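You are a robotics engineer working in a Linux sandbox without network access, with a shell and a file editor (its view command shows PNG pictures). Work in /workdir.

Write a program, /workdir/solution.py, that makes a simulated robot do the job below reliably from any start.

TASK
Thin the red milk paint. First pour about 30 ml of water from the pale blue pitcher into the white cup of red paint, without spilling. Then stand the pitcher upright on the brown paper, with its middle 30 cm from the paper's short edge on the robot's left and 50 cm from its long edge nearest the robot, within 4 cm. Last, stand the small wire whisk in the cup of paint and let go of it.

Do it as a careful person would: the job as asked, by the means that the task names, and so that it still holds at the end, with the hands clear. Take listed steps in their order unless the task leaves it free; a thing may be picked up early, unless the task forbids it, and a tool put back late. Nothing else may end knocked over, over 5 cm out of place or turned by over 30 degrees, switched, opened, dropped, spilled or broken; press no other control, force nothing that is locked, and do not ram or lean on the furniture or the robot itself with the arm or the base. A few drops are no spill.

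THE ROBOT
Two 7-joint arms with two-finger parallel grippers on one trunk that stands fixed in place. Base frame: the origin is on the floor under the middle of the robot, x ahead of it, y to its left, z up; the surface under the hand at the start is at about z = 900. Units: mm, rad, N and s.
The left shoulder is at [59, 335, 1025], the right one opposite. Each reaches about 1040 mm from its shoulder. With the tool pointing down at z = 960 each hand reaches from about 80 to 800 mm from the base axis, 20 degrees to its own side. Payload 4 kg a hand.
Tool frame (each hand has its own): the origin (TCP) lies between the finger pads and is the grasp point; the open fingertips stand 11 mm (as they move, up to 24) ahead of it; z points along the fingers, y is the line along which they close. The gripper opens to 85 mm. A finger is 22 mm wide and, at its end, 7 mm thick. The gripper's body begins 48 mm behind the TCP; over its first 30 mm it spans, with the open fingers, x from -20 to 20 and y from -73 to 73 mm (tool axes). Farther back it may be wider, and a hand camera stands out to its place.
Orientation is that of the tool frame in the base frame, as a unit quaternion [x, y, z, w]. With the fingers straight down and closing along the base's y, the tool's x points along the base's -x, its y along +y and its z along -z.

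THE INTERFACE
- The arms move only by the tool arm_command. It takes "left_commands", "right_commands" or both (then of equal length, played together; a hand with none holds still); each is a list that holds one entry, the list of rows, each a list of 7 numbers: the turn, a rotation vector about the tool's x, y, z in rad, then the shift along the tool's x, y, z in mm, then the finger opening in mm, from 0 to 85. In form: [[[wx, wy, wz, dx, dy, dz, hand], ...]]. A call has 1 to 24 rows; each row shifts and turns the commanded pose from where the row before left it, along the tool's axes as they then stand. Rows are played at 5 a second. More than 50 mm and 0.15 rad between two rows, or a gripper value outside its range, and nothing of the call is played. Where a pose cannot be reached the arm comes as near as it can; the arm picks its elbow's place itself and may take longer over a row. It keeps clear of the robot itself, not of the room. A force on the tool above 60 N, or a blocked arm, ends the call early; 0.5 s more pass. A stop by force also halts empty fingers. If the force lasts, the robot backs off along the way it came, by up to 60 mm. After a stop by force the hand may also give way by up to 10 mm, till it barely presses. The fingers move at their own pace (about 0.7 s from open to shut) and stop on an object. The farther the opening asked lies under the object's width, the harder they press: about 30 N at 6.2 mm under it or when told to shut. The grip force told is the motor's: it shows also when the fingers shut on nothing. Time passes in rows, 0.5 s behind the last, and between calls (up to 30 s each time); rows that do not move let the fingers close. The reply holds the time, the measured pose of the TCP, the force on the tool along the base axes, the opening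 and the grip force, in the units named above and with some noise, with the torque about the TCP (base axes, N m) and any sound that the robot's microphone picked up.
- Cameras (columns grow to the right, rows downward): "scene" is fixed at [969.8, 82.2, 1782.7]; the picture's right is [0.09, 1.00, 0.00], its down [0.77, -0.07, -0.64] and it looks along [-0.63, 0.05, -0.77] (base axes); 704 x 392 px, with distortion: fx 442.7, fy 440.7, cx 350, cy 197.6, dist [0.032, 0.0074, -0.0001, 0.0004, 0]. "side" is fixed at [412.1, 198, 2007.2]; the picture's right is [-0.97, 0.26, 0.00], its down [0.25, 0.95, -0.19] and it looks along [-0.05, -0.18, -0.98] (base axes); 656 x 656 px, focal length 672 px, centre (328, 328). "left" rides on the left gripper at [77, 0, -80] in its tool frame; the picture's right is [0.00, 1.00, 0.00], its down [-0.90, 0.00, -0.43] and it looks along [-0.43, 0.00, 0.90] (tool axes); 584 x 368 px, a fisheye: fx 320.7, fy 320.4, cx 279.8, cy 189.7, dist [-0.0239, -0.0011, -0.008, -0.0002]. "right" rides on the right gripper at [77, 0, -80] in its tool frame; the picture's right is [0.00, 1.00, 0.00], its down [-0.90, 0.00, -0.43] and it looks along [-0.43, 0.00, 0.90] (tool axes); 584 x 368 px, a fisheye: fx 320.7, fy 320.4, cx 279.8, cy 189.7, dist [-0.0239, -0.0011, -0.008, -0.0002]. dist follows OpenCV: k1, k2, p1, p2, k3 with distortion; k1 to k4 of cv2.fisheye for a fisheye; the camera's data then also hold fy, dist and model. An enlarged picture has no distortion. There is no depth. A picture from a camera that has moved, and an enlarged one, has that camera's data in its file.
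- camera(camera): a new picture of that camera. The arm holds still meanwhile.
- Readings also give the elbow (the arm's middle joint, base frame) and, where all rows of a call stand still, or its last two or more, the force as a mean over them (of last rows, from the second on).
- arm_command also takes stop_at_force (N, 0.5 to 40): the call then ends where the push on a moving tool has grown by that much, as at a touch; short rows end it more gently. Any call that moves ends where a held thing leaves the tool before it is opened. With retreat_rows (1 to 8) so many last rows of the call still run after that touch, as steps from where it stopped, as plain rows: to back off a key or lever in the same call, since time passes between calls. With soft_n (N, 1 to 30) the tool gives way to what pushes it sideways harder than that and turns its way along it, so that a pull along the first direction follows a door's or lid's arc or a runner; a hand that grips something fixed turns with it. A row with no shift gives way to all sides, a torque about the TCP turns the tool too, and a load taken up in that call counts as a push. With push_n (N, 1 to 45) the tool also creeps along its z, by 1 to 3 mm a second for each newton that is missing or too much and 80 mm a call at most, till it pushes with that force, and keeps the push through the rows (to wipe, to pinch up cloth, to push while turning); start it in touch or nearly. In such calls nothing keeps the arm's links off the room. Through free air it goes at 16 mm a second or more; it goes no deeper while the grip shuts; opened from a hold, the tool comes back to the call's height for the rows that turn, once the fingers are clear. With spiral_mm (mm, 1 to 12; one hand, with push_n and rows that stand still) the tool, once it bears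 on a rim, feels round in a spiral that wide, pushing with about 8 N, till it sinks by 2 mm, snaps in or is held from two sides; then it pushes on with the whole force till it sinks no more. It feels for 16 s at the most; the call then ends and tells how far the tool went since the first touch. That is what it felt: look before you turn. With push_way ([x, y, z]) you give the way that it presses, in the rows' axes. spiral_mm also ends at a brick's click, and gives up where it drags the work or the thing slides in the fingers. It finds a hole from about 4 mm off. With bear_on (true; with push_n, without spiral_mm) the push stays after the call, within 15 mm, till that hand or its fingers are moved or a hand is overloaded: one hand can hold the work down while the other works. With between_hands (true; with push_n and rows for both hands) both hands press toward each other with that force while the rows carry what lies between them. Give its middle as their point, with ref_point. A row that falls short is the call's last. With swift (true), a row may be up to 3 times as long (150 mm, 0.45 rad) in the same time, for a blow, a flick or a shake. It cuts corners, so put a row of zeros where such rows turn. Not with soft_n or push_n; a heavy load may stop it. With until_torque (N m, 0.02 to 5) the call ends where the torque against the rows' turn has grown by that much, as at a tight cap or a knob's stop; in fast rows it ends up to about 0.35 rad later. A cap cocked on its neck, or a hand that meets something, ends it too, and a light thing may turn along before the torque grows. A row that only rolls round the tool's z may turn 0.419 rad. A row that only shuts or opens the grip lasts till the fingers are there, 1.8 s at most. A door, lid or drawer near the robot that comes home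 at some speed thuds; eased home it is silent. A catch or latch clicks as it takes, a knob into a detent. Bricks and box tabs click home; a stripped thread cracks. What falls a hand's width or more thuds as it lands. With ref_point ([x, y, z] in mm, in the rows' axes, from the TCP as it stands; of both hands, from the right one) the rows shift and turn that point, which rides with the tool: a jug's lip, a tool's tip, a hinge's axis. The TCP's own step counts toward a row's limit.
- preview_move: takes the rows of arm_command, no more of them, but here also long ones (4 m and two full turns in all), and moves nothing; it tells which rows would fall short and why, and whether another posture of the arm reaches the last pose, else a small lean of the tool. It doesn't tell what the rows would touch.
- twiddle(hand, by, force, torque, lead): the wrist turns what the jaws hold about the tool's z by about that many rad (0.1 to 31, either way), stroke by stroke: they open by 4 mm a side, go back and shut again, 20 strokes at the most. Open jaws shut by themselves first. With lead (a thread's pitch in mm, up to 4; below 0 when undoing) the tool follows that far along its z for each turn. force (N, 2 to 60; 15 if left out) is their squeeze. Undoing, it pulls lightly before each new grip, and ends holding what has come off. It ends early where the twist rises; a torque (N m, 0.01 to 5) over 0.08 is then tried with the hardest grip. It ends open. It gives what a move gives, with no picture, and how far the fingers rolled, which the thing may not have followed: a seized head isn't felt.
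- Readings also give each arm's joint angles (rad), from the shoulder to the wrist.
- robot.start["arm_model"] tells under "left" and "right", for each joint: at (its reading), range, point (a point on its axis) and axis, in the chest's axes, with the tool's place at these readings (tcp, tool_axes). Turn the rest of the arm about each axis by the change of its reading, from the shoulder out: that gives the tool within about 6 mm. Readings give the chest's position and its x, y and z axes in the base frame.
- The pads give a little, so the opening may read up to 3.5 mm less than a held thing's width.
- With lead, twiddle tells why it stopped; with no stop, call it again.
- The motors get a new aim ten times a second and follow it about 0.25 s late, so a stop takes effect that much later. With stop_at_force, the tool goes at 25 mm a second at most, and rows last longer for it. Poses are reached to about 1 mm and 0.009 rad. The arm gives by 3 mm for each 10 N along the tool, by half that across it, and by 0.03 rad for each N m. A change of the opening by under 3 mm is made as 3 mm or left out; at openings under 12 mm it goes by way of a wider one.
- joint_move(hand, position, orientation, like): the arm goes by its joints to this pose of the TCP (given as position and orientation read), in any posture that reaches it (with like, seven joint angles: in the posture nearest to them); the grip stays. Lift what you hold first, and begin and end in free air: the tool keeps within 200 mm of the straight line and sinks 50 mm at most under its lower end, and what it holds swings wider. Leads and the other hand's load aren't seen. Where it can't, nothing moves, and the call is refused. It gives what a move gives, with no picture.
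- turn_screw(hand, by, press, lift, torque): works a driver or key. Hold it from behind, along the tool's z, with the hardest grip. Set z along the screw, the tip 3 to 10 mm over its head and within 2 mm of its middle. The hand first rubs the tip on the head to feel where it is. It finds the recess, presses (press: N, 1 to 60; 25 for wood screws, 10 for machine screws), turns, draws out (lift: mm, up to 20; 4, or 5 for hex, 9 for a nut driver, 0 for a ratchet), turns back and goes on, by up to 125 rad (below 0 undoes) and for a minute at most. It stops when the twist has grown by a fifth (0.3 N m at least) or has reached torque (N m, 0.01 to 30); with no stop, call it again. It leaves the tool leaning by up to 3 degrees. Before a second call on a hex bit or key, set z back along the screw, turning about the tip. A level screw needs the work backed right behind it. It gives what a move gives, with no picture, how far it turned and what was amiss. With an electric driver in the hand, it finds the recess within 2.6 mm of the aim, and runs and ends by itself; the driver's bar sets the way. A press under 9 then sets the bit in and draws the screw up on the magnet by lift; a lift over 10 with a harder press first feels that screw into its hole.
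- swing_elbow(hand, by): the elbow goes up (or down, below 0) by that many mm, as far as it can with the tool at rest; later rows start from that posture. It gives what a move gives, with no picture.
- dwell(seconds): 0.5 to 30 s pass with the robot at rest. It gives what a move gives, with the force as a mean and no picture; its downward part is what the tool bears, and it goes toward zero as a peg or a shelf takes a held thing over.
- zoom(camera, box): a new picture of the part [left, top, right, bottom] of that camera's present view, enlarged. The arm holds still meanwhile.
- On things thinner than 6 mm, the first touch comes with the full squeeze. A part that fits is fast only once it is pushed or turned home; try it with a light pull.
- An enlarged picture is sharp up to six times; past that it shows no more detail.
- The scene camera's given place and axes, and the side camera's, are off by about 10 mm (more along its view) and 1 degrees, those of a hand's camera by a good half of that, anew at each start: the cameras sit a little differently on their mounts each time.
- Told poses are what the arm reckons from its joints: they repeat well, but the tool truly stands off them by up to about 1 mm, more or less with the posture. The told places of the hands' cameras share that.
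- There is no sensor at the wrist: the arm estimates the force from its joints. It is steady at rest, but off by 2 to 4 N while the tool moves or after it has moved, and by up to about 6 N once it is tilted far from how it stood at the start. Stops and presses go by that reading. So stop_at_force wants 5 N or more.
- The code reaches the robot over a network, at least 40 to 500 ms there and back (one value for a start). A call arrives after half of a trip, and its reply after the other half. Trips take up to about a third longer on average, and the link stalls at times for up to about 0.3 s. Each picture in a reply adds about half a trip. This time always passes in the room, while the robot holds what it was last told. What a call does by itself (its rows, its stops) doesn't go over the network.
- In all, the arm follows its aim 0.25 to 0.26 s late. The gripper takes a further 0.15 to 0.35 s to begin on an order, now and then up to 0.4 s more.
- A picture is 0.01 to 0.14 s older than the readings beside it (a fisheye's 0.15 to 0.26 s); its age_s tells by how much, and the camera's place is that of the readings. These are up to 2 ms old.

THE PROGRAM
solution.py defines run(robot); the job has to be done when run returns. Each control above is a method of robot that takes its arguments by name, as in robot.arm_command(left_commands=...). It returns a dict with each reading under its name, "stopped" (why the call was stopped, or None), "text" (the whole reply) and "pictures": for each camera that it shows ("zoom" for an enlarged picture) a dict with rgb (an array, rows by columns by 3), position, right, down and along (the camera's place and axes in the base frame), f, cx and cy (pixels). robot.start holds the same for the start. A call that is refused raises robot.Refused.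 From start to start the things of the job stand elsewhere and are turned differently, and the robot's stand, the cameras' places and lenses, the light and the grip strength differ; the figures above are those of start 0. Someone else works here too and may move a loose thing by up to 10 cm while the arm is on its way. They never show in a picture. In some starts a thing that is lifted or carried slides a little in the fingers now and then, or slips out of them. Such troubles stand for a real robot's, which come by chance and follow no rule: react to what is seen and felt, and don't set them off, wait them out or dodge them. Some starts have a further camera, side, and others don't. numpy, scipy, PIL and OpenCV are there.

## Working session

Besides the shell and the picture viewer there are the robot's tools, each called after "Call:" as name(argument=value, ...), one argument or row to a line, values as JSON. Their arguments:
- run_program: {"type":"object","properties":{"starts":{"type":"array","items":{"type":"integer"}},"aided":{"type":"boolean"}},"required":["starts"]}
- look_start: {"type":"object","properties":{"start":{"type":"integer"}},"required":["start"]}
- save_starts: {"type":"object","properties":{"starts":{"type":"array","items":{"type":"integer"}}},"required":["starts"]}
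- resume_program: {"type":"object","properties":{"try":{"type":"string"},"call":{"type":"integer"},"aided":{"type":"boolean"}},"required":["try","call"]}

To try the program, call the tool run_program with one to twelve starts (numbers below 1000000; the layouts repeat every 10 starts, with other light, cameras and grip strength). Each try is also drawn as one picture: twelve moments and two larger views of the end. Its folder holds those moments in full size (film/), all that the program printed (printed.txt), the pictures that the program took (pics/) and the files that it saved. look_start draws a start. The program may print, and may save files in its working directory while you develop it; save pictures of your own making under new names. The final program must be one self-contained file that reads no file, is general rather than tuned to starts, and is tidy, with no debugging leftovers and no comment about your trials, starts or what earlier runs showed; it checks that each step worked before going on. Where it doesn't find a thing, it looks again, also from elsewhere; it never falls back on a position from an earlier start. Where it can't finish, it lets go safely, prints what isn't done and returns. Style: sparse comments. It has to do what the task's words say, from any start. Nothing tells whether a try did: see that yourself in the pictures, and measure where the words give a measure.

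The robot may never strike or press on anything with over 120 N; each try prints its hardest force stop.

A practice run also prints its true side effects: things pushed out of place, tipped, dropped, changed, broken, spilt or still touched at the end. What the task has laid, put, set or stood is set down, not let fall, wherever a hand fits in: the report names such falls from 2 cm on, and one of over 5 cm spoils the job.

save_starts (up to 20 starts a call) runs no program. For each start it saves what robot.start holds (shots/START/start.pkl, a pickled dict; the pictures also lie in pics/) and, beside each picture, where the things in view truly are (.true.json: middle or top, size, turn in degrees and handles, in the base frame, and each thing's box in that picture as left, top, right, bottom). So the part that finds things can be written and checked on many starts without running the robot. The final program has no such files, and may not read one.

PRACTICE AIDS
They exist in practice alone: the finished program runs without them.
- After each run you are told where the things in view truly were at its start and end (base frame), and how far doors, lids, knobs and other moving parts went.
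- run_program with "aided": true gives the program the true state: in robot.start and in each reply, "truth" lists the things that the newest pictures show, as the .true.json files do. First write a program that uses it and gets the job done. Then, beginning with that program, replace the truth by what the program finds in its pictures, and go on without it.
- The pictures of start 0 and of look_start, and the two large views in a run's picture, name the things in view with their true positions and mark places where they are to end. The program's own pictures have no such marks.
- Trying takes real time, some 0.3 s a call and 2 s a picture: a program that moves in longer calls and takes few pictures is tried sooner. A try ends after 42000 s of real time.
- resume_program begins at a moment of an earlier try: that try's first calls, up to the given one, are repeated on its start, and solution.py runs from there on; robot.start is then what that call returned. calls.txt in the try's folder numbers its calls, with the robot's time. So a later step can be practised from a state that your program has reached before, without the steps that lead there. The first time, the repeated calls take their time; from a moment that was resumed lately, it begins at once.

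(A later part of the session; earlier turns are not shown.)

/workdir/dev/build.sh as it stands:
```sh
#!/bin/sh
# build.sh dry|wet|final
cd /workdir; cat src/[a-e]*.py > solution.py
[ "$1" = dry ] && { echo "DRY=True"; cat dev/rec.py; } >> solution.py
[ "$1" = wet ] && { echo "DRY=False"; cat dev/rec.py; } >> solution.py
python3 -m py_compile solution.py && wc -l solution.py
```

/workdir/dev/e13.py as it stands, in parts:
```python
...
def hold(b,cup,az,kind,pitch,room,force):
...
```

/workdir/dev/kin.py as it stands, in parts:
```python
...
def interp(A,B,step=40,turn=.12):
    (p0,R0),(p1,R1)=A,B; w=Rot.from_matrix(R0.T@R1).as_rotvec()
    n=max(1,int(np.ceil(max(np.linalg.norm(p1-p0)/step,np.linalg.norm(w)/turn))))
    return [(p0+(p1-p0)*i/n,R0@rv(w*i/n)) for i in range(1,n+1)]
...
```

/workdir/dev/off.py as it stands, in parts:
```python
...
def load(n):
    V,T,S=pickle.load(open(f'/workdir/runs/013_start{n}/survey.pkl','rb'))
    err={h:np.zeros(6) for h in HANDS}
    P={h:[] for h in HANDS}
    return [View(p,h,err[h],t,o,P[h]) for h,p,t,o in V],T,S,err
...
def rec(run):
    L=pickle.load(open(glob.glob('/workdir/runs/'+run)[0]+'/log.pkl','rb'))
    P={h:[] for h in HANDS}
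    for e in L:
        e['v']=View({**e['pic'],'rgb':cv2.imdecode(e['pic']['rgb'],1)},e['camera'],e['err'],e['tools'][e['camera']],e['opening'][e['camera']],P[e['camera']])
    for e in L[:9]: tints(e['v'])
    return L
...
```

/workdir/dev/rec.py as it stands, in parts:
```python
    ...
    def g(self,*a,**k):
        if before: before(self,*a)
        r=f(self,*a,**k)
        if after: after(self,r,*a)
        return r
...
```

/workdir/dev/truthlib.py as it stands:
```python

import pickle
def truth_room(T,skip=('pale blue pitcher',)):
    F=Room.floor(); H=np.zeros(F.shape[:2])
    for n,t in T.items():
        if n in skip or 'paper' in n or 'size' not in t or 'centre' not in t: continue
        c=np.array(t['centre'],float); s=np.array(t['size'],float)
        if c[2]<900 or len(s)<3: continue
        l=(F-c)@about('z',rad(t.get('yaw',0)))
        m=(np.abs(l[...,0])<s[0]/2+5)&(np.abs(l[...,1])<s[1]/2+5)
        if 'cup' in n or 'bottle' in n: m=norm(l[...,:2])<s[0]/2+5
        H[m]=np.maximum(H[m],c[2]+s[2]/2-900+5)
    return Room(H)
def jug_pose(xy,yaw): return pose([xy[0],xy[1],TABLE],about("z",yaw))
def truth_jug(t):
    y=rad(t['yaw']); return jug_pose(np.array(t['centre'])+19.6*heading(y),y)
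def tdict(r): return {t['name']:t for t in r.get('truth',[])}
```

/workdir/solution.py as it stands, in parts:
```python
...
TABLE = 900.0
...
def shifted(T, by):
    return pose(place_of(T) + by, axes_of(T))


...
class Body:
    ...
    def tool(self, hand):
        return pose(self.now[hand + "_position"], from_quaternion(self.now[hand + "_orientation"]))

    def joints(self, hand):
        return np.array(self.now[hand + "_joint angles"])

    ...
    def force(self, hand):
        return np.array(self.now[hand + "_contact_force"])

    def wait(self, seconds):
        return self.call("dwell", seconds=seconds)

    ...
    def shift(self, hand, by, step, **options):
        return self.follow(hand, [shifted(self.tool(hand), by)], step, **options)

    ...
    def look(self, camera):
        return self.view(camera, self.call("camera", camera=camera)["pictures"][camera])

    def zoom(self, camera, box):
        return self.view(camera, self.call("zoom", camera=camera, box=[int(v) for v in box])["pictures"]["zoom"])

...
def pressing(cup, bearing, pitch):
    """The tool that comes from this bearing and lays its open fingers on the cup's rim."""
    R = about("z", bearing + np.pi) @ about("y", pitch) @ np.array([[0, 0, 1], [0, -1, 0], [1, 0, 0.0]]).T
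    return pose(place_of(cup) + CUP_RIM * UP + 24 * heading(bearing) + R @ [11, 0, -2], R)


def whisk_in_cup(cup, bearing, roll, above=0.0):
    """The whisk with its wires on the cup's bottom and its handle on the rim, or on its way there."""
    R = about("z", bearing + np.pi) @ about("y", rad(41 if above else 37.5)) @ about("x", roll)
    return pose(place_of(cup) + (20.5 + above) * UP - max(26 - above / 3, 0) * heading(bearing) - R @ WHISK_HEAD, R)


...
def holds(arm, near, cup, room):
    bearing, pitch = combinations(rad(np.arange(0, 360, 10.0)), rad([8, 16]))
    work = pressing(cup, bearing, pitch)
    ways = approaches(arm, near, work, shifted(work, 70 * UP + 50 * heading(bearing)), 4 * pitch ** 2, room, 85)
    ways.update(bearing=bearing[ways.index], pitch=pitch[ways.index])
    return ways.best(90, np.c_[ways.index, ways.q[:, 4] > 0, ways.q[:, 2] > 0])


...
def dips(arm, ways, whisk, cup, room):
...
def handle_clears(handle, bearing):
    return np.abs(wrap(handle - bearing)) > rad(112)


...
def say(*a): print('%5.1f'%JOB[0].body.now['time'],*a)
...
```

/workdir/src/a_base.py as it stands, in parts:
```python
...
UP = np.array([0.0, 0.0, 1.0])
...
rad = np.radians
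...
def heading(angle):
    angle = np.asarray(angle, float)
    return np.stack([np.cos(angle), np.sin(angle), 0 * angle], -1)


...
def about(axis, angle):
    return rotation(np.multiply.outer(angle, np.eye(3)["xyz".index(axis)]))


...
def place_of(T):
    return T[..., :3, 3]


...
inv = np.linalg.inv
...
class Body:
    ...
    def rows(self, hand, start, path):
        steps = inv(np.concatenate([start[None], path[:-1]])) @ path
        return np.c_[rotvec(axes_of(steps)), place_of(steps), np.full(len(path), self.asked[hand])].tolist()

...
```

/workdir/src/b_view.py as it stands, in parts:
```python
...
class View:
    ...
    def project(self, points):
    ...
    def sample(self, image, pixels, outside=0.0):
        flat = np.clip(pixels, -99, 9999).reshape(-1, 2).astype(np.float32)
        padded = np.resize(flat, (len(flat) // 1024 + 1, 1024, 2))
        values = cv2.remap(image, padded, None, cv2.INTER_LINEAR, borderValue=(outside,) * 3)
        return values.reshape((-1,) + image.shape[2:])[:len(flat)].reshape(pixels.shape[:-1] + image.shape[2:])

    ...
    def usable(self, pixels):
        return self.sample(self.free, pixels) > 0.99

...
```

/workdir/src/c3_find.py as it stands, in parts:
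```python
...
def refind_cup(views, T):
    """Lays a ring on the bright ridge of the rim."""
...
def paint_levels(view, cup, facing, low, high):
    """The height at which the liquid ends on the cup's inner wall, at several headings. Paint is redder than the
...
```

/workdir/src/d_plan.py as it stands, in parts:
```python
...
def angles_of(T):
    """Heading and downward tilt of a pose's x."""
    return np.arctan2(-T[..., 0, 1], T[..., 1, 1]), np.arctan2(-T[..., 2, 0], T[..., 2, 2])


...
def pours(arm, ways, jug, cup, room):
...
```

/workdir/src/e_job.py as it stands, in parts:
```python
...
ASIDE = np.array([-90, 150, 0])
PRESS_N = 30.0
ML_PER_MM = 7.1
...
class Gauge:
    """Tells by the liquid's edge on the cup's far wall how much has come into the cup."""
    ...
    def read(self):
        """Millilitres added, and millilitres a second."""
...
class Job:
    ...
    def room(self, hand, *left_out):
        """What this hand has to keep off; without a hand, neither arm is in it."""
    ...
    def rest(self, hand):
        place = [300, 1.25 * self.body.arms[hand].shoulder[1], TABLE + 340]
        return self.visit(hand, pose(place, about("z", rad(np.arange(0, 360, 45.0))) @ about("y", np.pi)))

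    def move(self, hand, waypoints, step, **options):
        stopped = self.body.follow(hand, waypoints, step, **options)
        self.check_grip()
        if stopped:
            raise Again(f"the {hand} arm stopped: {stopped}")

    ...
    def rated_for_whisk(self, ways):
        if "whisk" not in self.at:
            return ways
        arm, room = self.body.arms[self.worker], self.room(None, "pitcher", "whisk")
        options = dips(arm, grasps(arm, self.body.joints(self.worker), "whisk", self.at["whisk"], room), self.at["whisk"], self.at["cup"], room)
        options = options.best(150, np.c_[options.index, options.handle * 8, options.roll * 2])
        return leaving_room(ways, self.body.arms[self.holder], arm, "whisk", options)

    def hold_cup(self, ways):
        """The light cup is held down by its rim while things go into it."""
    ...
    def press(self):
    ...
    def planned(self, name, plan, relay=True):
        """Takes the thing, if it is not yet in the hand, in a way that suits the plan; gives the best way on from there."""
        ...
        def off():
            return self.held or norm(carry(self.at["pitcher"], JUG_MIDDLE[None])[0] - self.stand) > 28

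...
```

View /workdir/runs/036_start201/film.png

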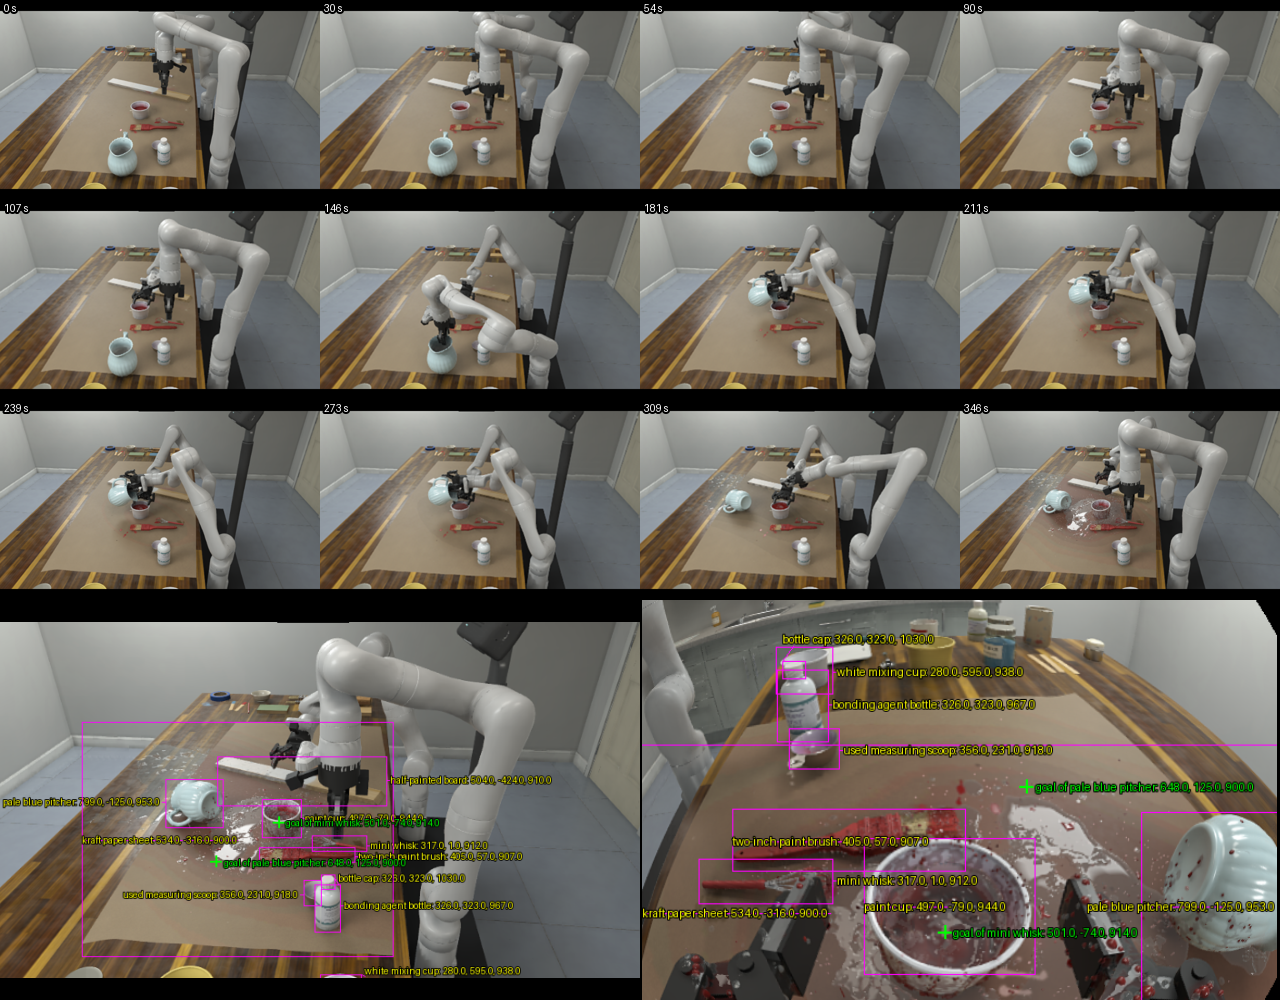

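```bash
cd /workdir; cat > dev/t47.py <<'E'
exec(open('/workdir/dev/off.py').read())
import json
DATA={}
for d in sorted(glob.glob('/workdir/runs/036*')+glob.glob('/workdir/runs/035*')+glob.glob('/workdir/runs/034*')):
    run=d.split('/')[-1]; L=[e for e in rec(run) if e['tag'] in('read','__init__') and e['v'].model is None]
    if len(L)<6: continue
    C=[(float(c[1]),c[3]) for c in (l.split() for l in open(d+'/calls.txt')) if len(c)==4 and c[0].isdigit()]
    Z=[t for t,n in C if n=='zoom']; assert len(Z)==len(L),(run,len(Z),len(L))
    cup=L[0]['at']['cup']; facing=L[0]['bearing']+np.pi+rad(np.arange(-45,46,9.)); rows=[]; total=0; last=0
    for e,t in zip(L,Z):
        tilt=np.degrees(angles_of(e['tools']['left']@inv(L[0]['grip']))[1])
        if e['held']!='pitcher' : break
        if e['tag']=='__init__':
            rough=np.median(paint_levels(e['v'],cup,facing,np.full(11,22.),44)); base=paint_levels(e['v'],cup,facing,np.full(11,rough-5),10); total+=last; r=np.zeros(11)
        else: r=(paint_levels(e['v'],cup,facing,base-4,15)-base)*7.1
        last=np.median(r); rows.append((e['time'],t,t-e['pic']['age_s'],tilt,total+last,np.median(np.abs(r-last)),e['tag']=='__init__'))
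    DATA[run[-3:]]=np.array(rows)
pickle.dump(DATA,open('/workdir/dev/pours.pkl','wb'))
import matplotlib; matplotlib.use('Agg'); import matplotlib.pyplot as plt
E
python3 dev/t47.py 2>&1 | tail -2; python3 - <<'E'
import pickle,numpy as np
D=pickle.load(open('/workdir/dev/pours.pkl','rb'))
for k,R in D.items():
    if k[0]!='2': continue
    n=np.flatnonzero(R[:,6])[1]; R=R[:n]; i=np.flatnonzero(R[:,4]>3.5)[0]
    print(k,' '.join('%.1f:%.1f/%.0f'%(r[2]-R[i,2],r[3],r[4]) for r in R[max(i-6,0):]))
E
```

```text
    ^^^^^^^^^^^^^^^^^
ModuleNotFoundError: No module named 'matplotlib'
200 -5.6:67.0/1 -4.6:67.8/0 -3.7:68.8/0 -2.7:69.4/-3 -1.8:70.0/-2 -0.9:70.8/2 0.0:71.4/7 1.3:71.4/15 2.2:71.4/20 3.6:61.8/21 7.3:61.5/27
201 -12.3:62.4/1 -10.2:63.7/1 -7.7:64.8/0 -6.0:66.3/-9 -3.5:67.4/-3 -1.8:68.6/-2 0.0:69.6/7 1.8:71.1/22 3.9:71.1/34 6.0:61.1/38 10.6:61.2/43
202 -5.2:65.1/-1 -4.3:65.7/-1 -3.4:66.4/-6 -2.6:67.1/-2 -1.7:67.8/-0 -0.8:68.3/3 0.0:68.9/11 1.2:69.0/18 2.4:69.0/20 3.8:59.2/24 7.4:59.2/28
208 -7.5:57.7/-1 -6.2:58.6/-1 -5.0:59.8/-6 -3.8:60.5/-4 -2.5:61.6/-1 -1.3:62.5/3 0.0:63.3/13 1.5:63.3/24 3.1:53.7/28 7.2:53.6/33
211 -7.7:64.9/0 -6.5:65.9/0 -5.2:66.8/-12 -3.9:67.9/-12 -2.6:68.7/-11 -1.4:69.6/3 0.0:70.6/8 1.2:70.9/40 2.8:61.4/40 6.9:61.1/39
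212 -6.0:62.7/1 -5.0:63.6/0 -4.0:64.4/-6 -2.9:65.0/-5 -2.0:65.8/0 -1.0:66.4/2 0.0:67.1/11 1.2:67.1/22 2.6:57.5/23 6.4:57.3/29
214 -7.6:61.9/-1 -6.3:62.8/-1 -5.1:63.5/-1 -3.7:64.7/-5 -2.4:65.3/-4 -1.2:66.8/2 0.0:67.5/9 1.2:67.8/21 2.7:67.8/25 4.5:58.2/31 8.5:58.0/36
218 -5.8:61.9/-8 -4.8:62.5/0 -3.8:63.5/-1 -2.9:64.0/-4 -1.9:65.2/-1 -1.0:65.5/0 0.0:66.2/4 0.9:66.9/10 1.8:67.2/18 3.0:67.2/26 4.4:57.8/31 8.1:57.6/33
221 -7.8:61.1/0 -6.6:62.4/0 -5.3:63.0/0 -4.0:64.0/0 -2.7:64.6/2 -1.4:65.8/-1 0.0:67.0/4 1.4:67.7/11 2.7:68.4/24 4.4:58.6/34 8.6:58.3/39
222 -7.1:61.4/0 -6.0:62.6/1 -4.8:63.1/0 -3.7:64.0/-3 -2.3:65.1/-1 -1.2:65.8/1 0.0:66.7/7 1.2:67.0/17 2.6:67.2/23 4.4:57.5/25 8.4:57.6/30
228 -10.6:57.9/0 -8.9:59.0/0 -7.2:60.1/0 -5.4:61.2/-11 -3.6:62.5/-5 -1.9:63.7/-1 0.0:65.3/11 2.0:65.3/27 4.2:55.5/31 8.8:55.4/36
229 -11.3:56.9/1 -9.7:57.8/0 -7.4:59.0/1 -5.8:60.4/0 -4.2:61.7/-8 -1.8:62.8/-9 0.0:63.8/8 1.6:65.2/7 3.5:65.1/29 5.9:55.4/36 10.4:55.3/36
```

```bash
cd /workdir; cat > dev/t48.py <<'E'
import pickle,numpy as np,sys
from scipy import optimize
np.set_printoptions(linewidth=200,suppress=True,precision=2)
D=pickle.load(open('/workdir/dev/pours.pkl','rb'))
P=[]
for k,R in D.items():
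    s=list(np.flatnonzero(R[:,6]))+[len(R)]
    for n,(a,b) in enumerate(zip(s,s[1:])):
        r=R[a:b].copy(); r[:,4]-=r[0,4]
        if k[0]=='1': r=r[r[:,0]<r[-2,0]+8] if r[-1,0]>r[-2,0]+8 else r
        if len(r)<5 or k in('122','131','132','138','127') or (k,n) in(('211',0),('211',1),('229',0)): continue
        T,A=[r[0,0]],[r[0,3]]
        for p,q in zip(r,r[1:]):
            if q[0]==p[0]: continue
            d=q[3]-p[3]; rows=np.ceil(abs(np.radians(d))/(.03 if d>0 else .06)-.15) or 1
            end=q[0]-.25-(1.6 if k[:2]=='13' and d<-5 else 0)-(q[1]-q[0])*(k[:2]=='13' and d<-5)*1.3
            T+=[max(end-.2*rows,T[-1]),end]; A+=[p[3],q[3]]
        P.append((k,n,np.array(T),np.array(A),r[1:]))
def sim(T,A,th0,K,E1,p,surge,dt=.05):
    t=np.arange(T[1],T[-1]+6,dt); th=np.interp(t,T,A); rate=np.gradient(th,dt); V=np.zeros(len(th0)); out=[]
    for a,w in zip(th,rate):
        E=np.maximum(K*(a+surge*w-th0)-V,0); V=V+np.minimum((E/E1)**p*5*dt,E); out.append(V)
    return t,np.array(out)
def resid(x,show=False,first=False):
    K,E1,p,lag,off,surge=x; res=[]
    for k,n,T,A,r in P:
        if first and n: continue
        th0=A.max()-np.arange(0,7,.04); t,V=sim(T,A,th0,K,E1,p,surge)
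        m=V[np.clip(np.searchsorted(t,r[:,2]-lag),0,len(t)-1)]
        settled=np.arange(len(r))==len(r)-1 if k[:2]!='12' else np.zeros(len(r),bool)
        e=m-off*~settled[:,None]-r[:,4,None]; use=(r[:,4]>2.5)|(np.arange(len(r))>=np.flatnonzero(r[:,4]>2.5)[-1]-len(np.flatnonzero(r[::-1,4].clip(0,2.5).cumprod()>0))-0)
        use=np.arange(len(r))>=np.flatnonzero(r[:,4]<2.5)[-1]-1 if (r[:,4]<2.5).any() else np.ones(len(r),bool)
        c=np.log1p((e[use]/2)**2).sum(0); j=c.argmin(); res.append(e[use,j])
        if show and n<2: print(k,n,'%.1f'%th0[j],e[use,j].round(0).astype(int),'%.0f'%r[-1,4])
    return np.concatenate(res)
if __name__=='__main__':
  for first in (True,False):
    for fixp in (1,None):
        f=lambda x:np.log1p((resid([x[0],x[1],fixp or x[2],*x[3:]],first=first)/2)**2).mean()
        o=optimize.minimize(f,[13,20,1.5,.3,4,.1],method='Nelder-Mead',options=dict(maxfev=130,initial_simplex=np.array([13,20,1.5,.3,4,.1])+np.r_[np.zeros((1,6)),np.diag([3,-8,.5,.2,1.5,.15])])); x=o.x; x[2]=fixp or x[2]
        e=resid(x,first and not fixp,first); print(first,'K,E1,p,lag,off,surge',x,'%.3f'%o.fun,'rms %.2f'%e.std())
E
time python3 dev/t48.py
```

```text
True K,E1,p,lag,off,surge [20.71 15.2   1.    0.01  3.1   0.21] 0.493 rms 2.73
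120 0 67.6 [ 2  1  0  1  1 -2] 40
121 0 61.7 [ 0  0  1 -4  1] 30
123 0 63.7 [-4 -5  0  2  0 -1] 38
124 0 69.8 [-5  0  0  0 -1  1] 33
125 0 63.3 [-3  0 -3  0  2 -1] 40
126 0 65.5 [-6  0 -3 -1  1  0] 37
128 0 64.3 [-4 -2  0  0] 39
129 0 68.8 [-5  1  0  0] 31
130 0 65.7 [ 1  2 -2  1] 39
134 0 67.0 [-4  1 -3  0 -1  1  0  0] 33
135 0 66.7 [ 0  0 -8  1] 30
136 0 70.5 [-9  6 -1  1  8 -1 18] 23
137 0 67.7 [-4  1  1 -1  0  0  0  0  0  0  0  0] 28
139 0 63.5 [-3  6  1 -2 14] 23
200 0 68.4 [ 0  0  0  0  0  1 -1] 27
201 0 67.1 [-1  1 -2 -1  1  1  0] 43
202 0 65.9 [-1 -1  0 -3 -2  1  0  0] 28
208 0 59.9 [ 1  0  1  1  0  0 -1] 33
212 0 63.7 [ 0  3  1 -1  1 -1] 29
214 0 64.3 [ 1  0  1 -2  2  0 -1] 36
218 0 63.6 [-1  0  1  1  0  0 -1  0] 33
221 0 64.2 [-5 -1  1  5  2 -1 -2] 39
222 0 63.8 [-1 -1 -1 -2  0  2  1] 30
228 0 61.7 [ 2  2  2  0  0 -1] 36
True K,E1,p,lag,off,surge [19.38 39.02  2.34  0.16  3.7   0.23] 0.482 rms 2.85
False K,E1,p,lag,off,surge [17.79 19.84  1.    0.07  4.27  0.32] 0.339 rms 1.87
False K,E1,p,lag,off,surge [19.46 34.19  1.45  0.07  4.06  0.26] 0.339 rms 1.88
real	2m4.851s
user	2m2.804s
sys	0m0.533s
```

```bash
cd /workdir; cat > dev/t49.py <<'E'
exec(open('/workdir/dev/off.py').read())
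np.set_printoptions(linewidth=200,suppress=True,precision=2)
BAD=('118','122','131','132','138','211','229','201','127'); out=[]
for d in sorted(glob.glob('/workdir/runs/03[0456]_*/log.pkl')):
    run=d.split('/')[-2]; A=rec(run); L=[e for e in A if e['tag'] in('read','__init__') and e['v'].model is None]
    if len(L)<6: continue
    e=L[0]; v=e['v']; cup=e['at']['cup']; a=rad(np.arange(-48,49,3.)); f=e['bearing']+np.pi+a
    rough=np.median(paint_levels(v,cup,f,np.full(len(f),22.),40)); lev=paint_levels(v,cup,f,np.full(len(f),rough-5),10)
    h=np.arange(rough+18,rough+38,.05); P=place_of(cup)+heading(f[:,None]+rad(np.linspace(-1.5,1.5,5)))[None]*(43+.11*h)[:,None,None,None]+h[:,None,None,None]*UP
    px=v.project(P); im=v.sample(np.log(v.rgb[...,2]+8),px).mean(2); g=ndimage.gaussian_filter1d(im,6,axis=0,order=1,mode='nearest'); g[~v.usable(px).all(2)]=0; rim=h[g.argmin(0)]
    y=rim-lev; X=np.c_[np.ones(len(a)),np.sin(a),np.cos(a)-1]; w=np.ones(len(a))
    best=None
    for _ in range(300):
        i=np.random.choice(len(a),4,replace=False); c=np.linalg.lstsq(X[i],y[i],rcond=None)[0]; m=np.abs(X@c-y)<.15
        if best is None or m.sum()>best.sum(): best=m
    c=np.linalg.lstsq(X[best],y[best],rcond=None)[0]
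    T=e['tools']['right']; off=(place_of(T)-place_of(cup))@about('z',e['bearing']); t=e['truth'].get('paint cup')
    C=[x for x in A if x['tag']=='__init__' and x['v'].model][0]; S=refind_cup([C['v']],cup); seen=(place_of(S)-place_of(cup))@about('z',e['bearing']) if S is not None else np.zeros(3)*np.nan
    out.append((run[-3:] in BAD,run[-3:],'n%d'%best.sum(),c,'tool',off.round(1),'roll %.2f'%np.degrees(T[2,1]),'seen',seen[:2].round(1)))
for o in sorted(out,key=lambda o:o[:2]): print(*o)
E
python3 dev/t49.py
```

```text
False 111 n13 [31.59 -0.04 -0.43] tool [22.  -0.1 85.7] roll 0.58 seen [-0.6  0.2]
False 112 n23 [34.1  -0.04  1.11] tool [23.1  1.  86.2] roll 0.32 seen [-1.5  0.9]
False 114 n15 [31.31  0.1  -0.27] tool [21.8 -0.4 85.5] roll 0.63 seen [-0.8  0.4]
False 115 n14 [31.49 -0.22 -0.24] tool [23.7 -0.5 86.5] roll 0.39 seen [-2.6 -1. ]
False 116 n12 [29.58  2.51 -7.58] tool [22.5 -0.2 85.7] roll -0.36 seen [0.3 1.4]
False 117 n16 [33.88 -0.1   1.54] tool [24.4  0.  86.4] roll 0.18 seen [-2.  -1.7]
False 119 n12 [ 30.61  -4.58 -16.42] tool [24.2  0.8 86.5] roll 0.29 seen [0.2 2.1]
False 120 n19 [31.3  -0.35 -0.46] tool [23.3 -0.1 86.1] roll 0.56 seen [-1.6 -0.5]
False 121 n12 [ 29.5   -0.66 -17.09] tool [21.8 -0.6 84.5] roll -0.33 seen [0.5 0.8]
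False 123 n13 [34.69  1.21  2.04] tool [24.   0.  86.6] roll 1.10 seen [-2.3 -1.2]
False 124 n17 [31.21 -0.1  -0.87] tool [21.7 -0.3 84.5] roll -0.39 seen [0.3 0.5]
False 125 n14 [31.52 -0.45 -0.39] tool [23.9 -0.9 86.4] roll 0.55 seen [-0.9 -0.7]
False 126 n11 [29.7  -0.67  2.16] tool [22.4  0.3 84.5] roll 0.51 seen [-0.2 -0.6]
False 128 n16 [33.57 -0.25  1.1 ] tool [24.9 -0.3 86.1] roll 0.02 seen [-0.6 -0.6]
False 129 n13 [30.24  2.14 -3.92] tool [22.4 -0.  85.5] roll -0.52 seen [-0.8  0.3]
False 130 n11 [37.91 -1.36 11.18] tool [23.1 -1.  86.2] roll 0.08 seen [-1.6  0.5]
False 134 n19 [31.82  0.12 -0.07] tool [24.6  1.  86.4] roll 0.29 seen [0.1 0.7]
False 135 n27 [37.31 -0.36 -0.69] tool [23.6 -0.9 86.3] roll 0.12 seen [-1.4 -0.7]
False 136 n17 [31.82 -0.05  0.74] tool [21.7 -0.1 85. ] roll -0.51 seen [-1.2  0.3]
False 137 n24 [37.66 -0.23 -0.31] tool [22.7 -0.2 85.5] roll 0.18 seen [-1.5 -0.4]
False 139 n12 [30.67 -2.47 -5.02] tool [24.   0.6 85.5] roll 0.50 seen [-1.7 -0.3]
False 200 n21 [32.03 -0.37  0.05] tool [23.3 -1.2 85.2] roll 0.47 seen [-1.5 -0.6]
False 202 n21 [33.74 -0.08  0.96] tool [24.2  1.  85.7] roll 0.37 seen [-1.   0.5]
False 208 n16 [33.58  0.32  3.42] tool [24.1 -0.8 86.2] roll 0.21 seen [-1.6 -0.1]
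False 212 n20 [34.45  0.08  0.99] tool [24.3 -0.1 86.6] roll 0.53 seen [-0.5 -0.4]
False 214 n17 [37.84  0.06  0.59] tool [24.2 -0.5 85.7] roll -0.15 seen [0.2 0.7]
False 218 n32 [37.14 -0.13 -1.4 ] tool [24.2 -0.1 86. ] roll 1.01 seen [-1.8 -0.5]
False 221 n11 [30.03 -2.12 -2.45] tool [24.2 -0.1 86.3] roll 0.53 seen [0.  0.7]
False 222 n18 [34.49  0.02  1.6 ] tool [25.   0.7 85.7] roll 0.95 seen [-1.   0.4]
False 228 n20 [37.89 -0.83  1.81] tool [24.9 -0.2 86.1] roll 0.59 seen [ 0.3 -0.8]
True 118 n27 [37.94 -0.07  1.29] tool [24.8 -0.4 86.7] roll -0.25 seen [0.4 0.2]
True 122 n23 [33.73  0.32  1.21] tool [24.1  0.8 86.3] roll -0.38 seen [-0.9  2.4]
True 127 n24 [37.56 -0.39 -0.27] tool [23.5 -0.  86.2] roll 0.58 seen [-1.2 -0.8]
True 131 n12 [31.64 -5.52 -7.33] tool [23.7  0.5 86. ] roll 0.35 seen [-1.6  2.1]
True 132 n20 [33.87  0.23  1.44] tool [23.6  0.2 86.2] roll 0.26 seen [-0.1  1.8]
True 138 n20 [33.48 -0.28  0.48] tool [24.7  0.7 86. ] roll 0.23 seen [-0.6 -0.5]
True 201 n13 [32.12  0.12  0.01] tool [20.3  0.1 84.2] roll 0.45 seen [-0.7  1.2]
True 211 n14 [31.5  -0.37 -3.75] tool [24.5 -0.1 86.3] roll -0.03 seen [-0.3  1.7]
True 229 n13 [30.08 -2.01 -4.84] tool [24.2  0.6 86.2] roll 0.48 seen [-0.8  0.2]
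```

```bash
cd /workdir; sed -i 's/^PRESS_N = 30.0/PRESS_N = 20.0/' src/e_job.py; head -qn1 runs/032_*/out.txt | tr '\n' ' '; grep -n "^CUP_\|^JUG_LIP\|^WHISK_HEAD" src/*.py
cat > dev/x4.py <<'E'

VARS=[(8,0),(2.5,2.5),(8,-2.5),(2.5,0),(8,2.5),(2.5,-2.5)]
def fine(g):
    v=g.body.zoom(g.hand,g.box); r=(paint_levels(v,g.cup,g.facing,g.base-4,9)-g.base)*7.1; m=np.median(r); return '%.1f~%.1f'%(m,np.abs(r-m).mean())
def pour(j):
    import os
    b=j.body; n=int(os.getcwd().split('start')[-1]); h=j.holder
    ways=j.rated_for_whisk(holds(b.arms[h],b.joints(h),j.at['cup'],j.room(None,'cup'))); ways=ways(ways.pitch<rad(10)); ways=ways(ways.ease>.8) if (ways.ease>.8).any() else ways
    j.rest(j.worker); j.hold_cup(ways)
    def plan(ways,whisk):
        ways=dips(b.arms['left'],ways,whisk,j.at['cup'],j.room('left','whisk')); return ways(handle_clears(ways.handle,j.hold.bearing))
    way=j.planned('whisk',plan); j.move('left',way.path[:-2]@j.grip,22)
    at=lambda above: whisk_in_cup(j.at['cup'],way.handle,way.roll,above)@j.grip
    for k in range(6):
        pitch,lat=VARS[(k+n//10)%6]; bearing=j.hold.bearing
        b.shift(h,22*UP,3); j.move(h,[shifted(pressing(j.at['cup'],bearing,rad(pitch)),24*UP)],8,turn=.04)
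        T=refind_cup([b.look(h)],j.at['cup'])
        if T is not None: j.at['cup']=T
        c0=TRUTH['paint cup']['centre'][:2]
        j.move(h,[shifted(pressing(j.at['cup'],bearing,rad(pitch)),5*UP+lat*heading(bearing+np.pi/2))],6); b.wait(.5); j.unloaded=b.force(h)[2]; f0=b.force(h); m0=np.array(b.now[h+'_moment']); j.press(); b.wait(2)
        R=about('z',bearing); F=(b.force(h)-f0)@R; M=(np.array(b.now[h+'_moment'])-m0)@R
        try: g=Gauge(b,h,j.at['cup'],bearing)
        except Again: b.wait(4); g=Gauge(b,h,j.at['cup'],bearing)
        out=[]
        for _ in range(3):
            j.move('left',[at(31)],10); t=time.time(); b.wait(1); a=fine(g); j.move('left',[at(60)],10); b.wait(1); c=fine(g); b.wait(3); out.append('%s %s %s r%.0f'%(a,c,fine(g),time.time()-t))
        say('HOLD',pitch,lat,'F',F.round(1),'M',M.round(2),'tool',((place_of(b.tool(h))-np.r_[TRUTH['paint cup']['centre'][:2],TABLE])@R).round(1),'|',' | '.join(out))
Job.pour=pour
Job.stand_jug=lambda s:None
Job.stand_whisk=lambda s:None
Job.clear_off=lambda s:None
E
dev/build.sh wet; cat dev/x4.py >> solution.py; python3 -m py_compile solution.py
```

```text
{'lean': -10, 'release': 'fade'} {'bearing': -80, 'pitch': 16, 'release': 'slow'} {'pitch': 16, 'release': 'fade'} {} {'force': 30, 'release': 'fade'} {'force': 40, 'release': 'slow'} {'force': 13, 'release': 'slow'} {'lean': 12, 'release': 'fade'} {'force': 30, 'lean': 12, 'release': 'slow'} {'bear': False} {'force': 30, 'bear': False, 'release': 'slow'} {'pitch': 28} src/c2_colour.py:80:JUG_LIP = np.array([72, 0, 147.0])
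src/c2_colour.py:87:CUP_RIM, CUP_RADIUS = 75.0, 57.0
src/c2_colour.py:90:WHISK_HEAD = np.array([104.5, 0, 0])
1660 solution.py
```

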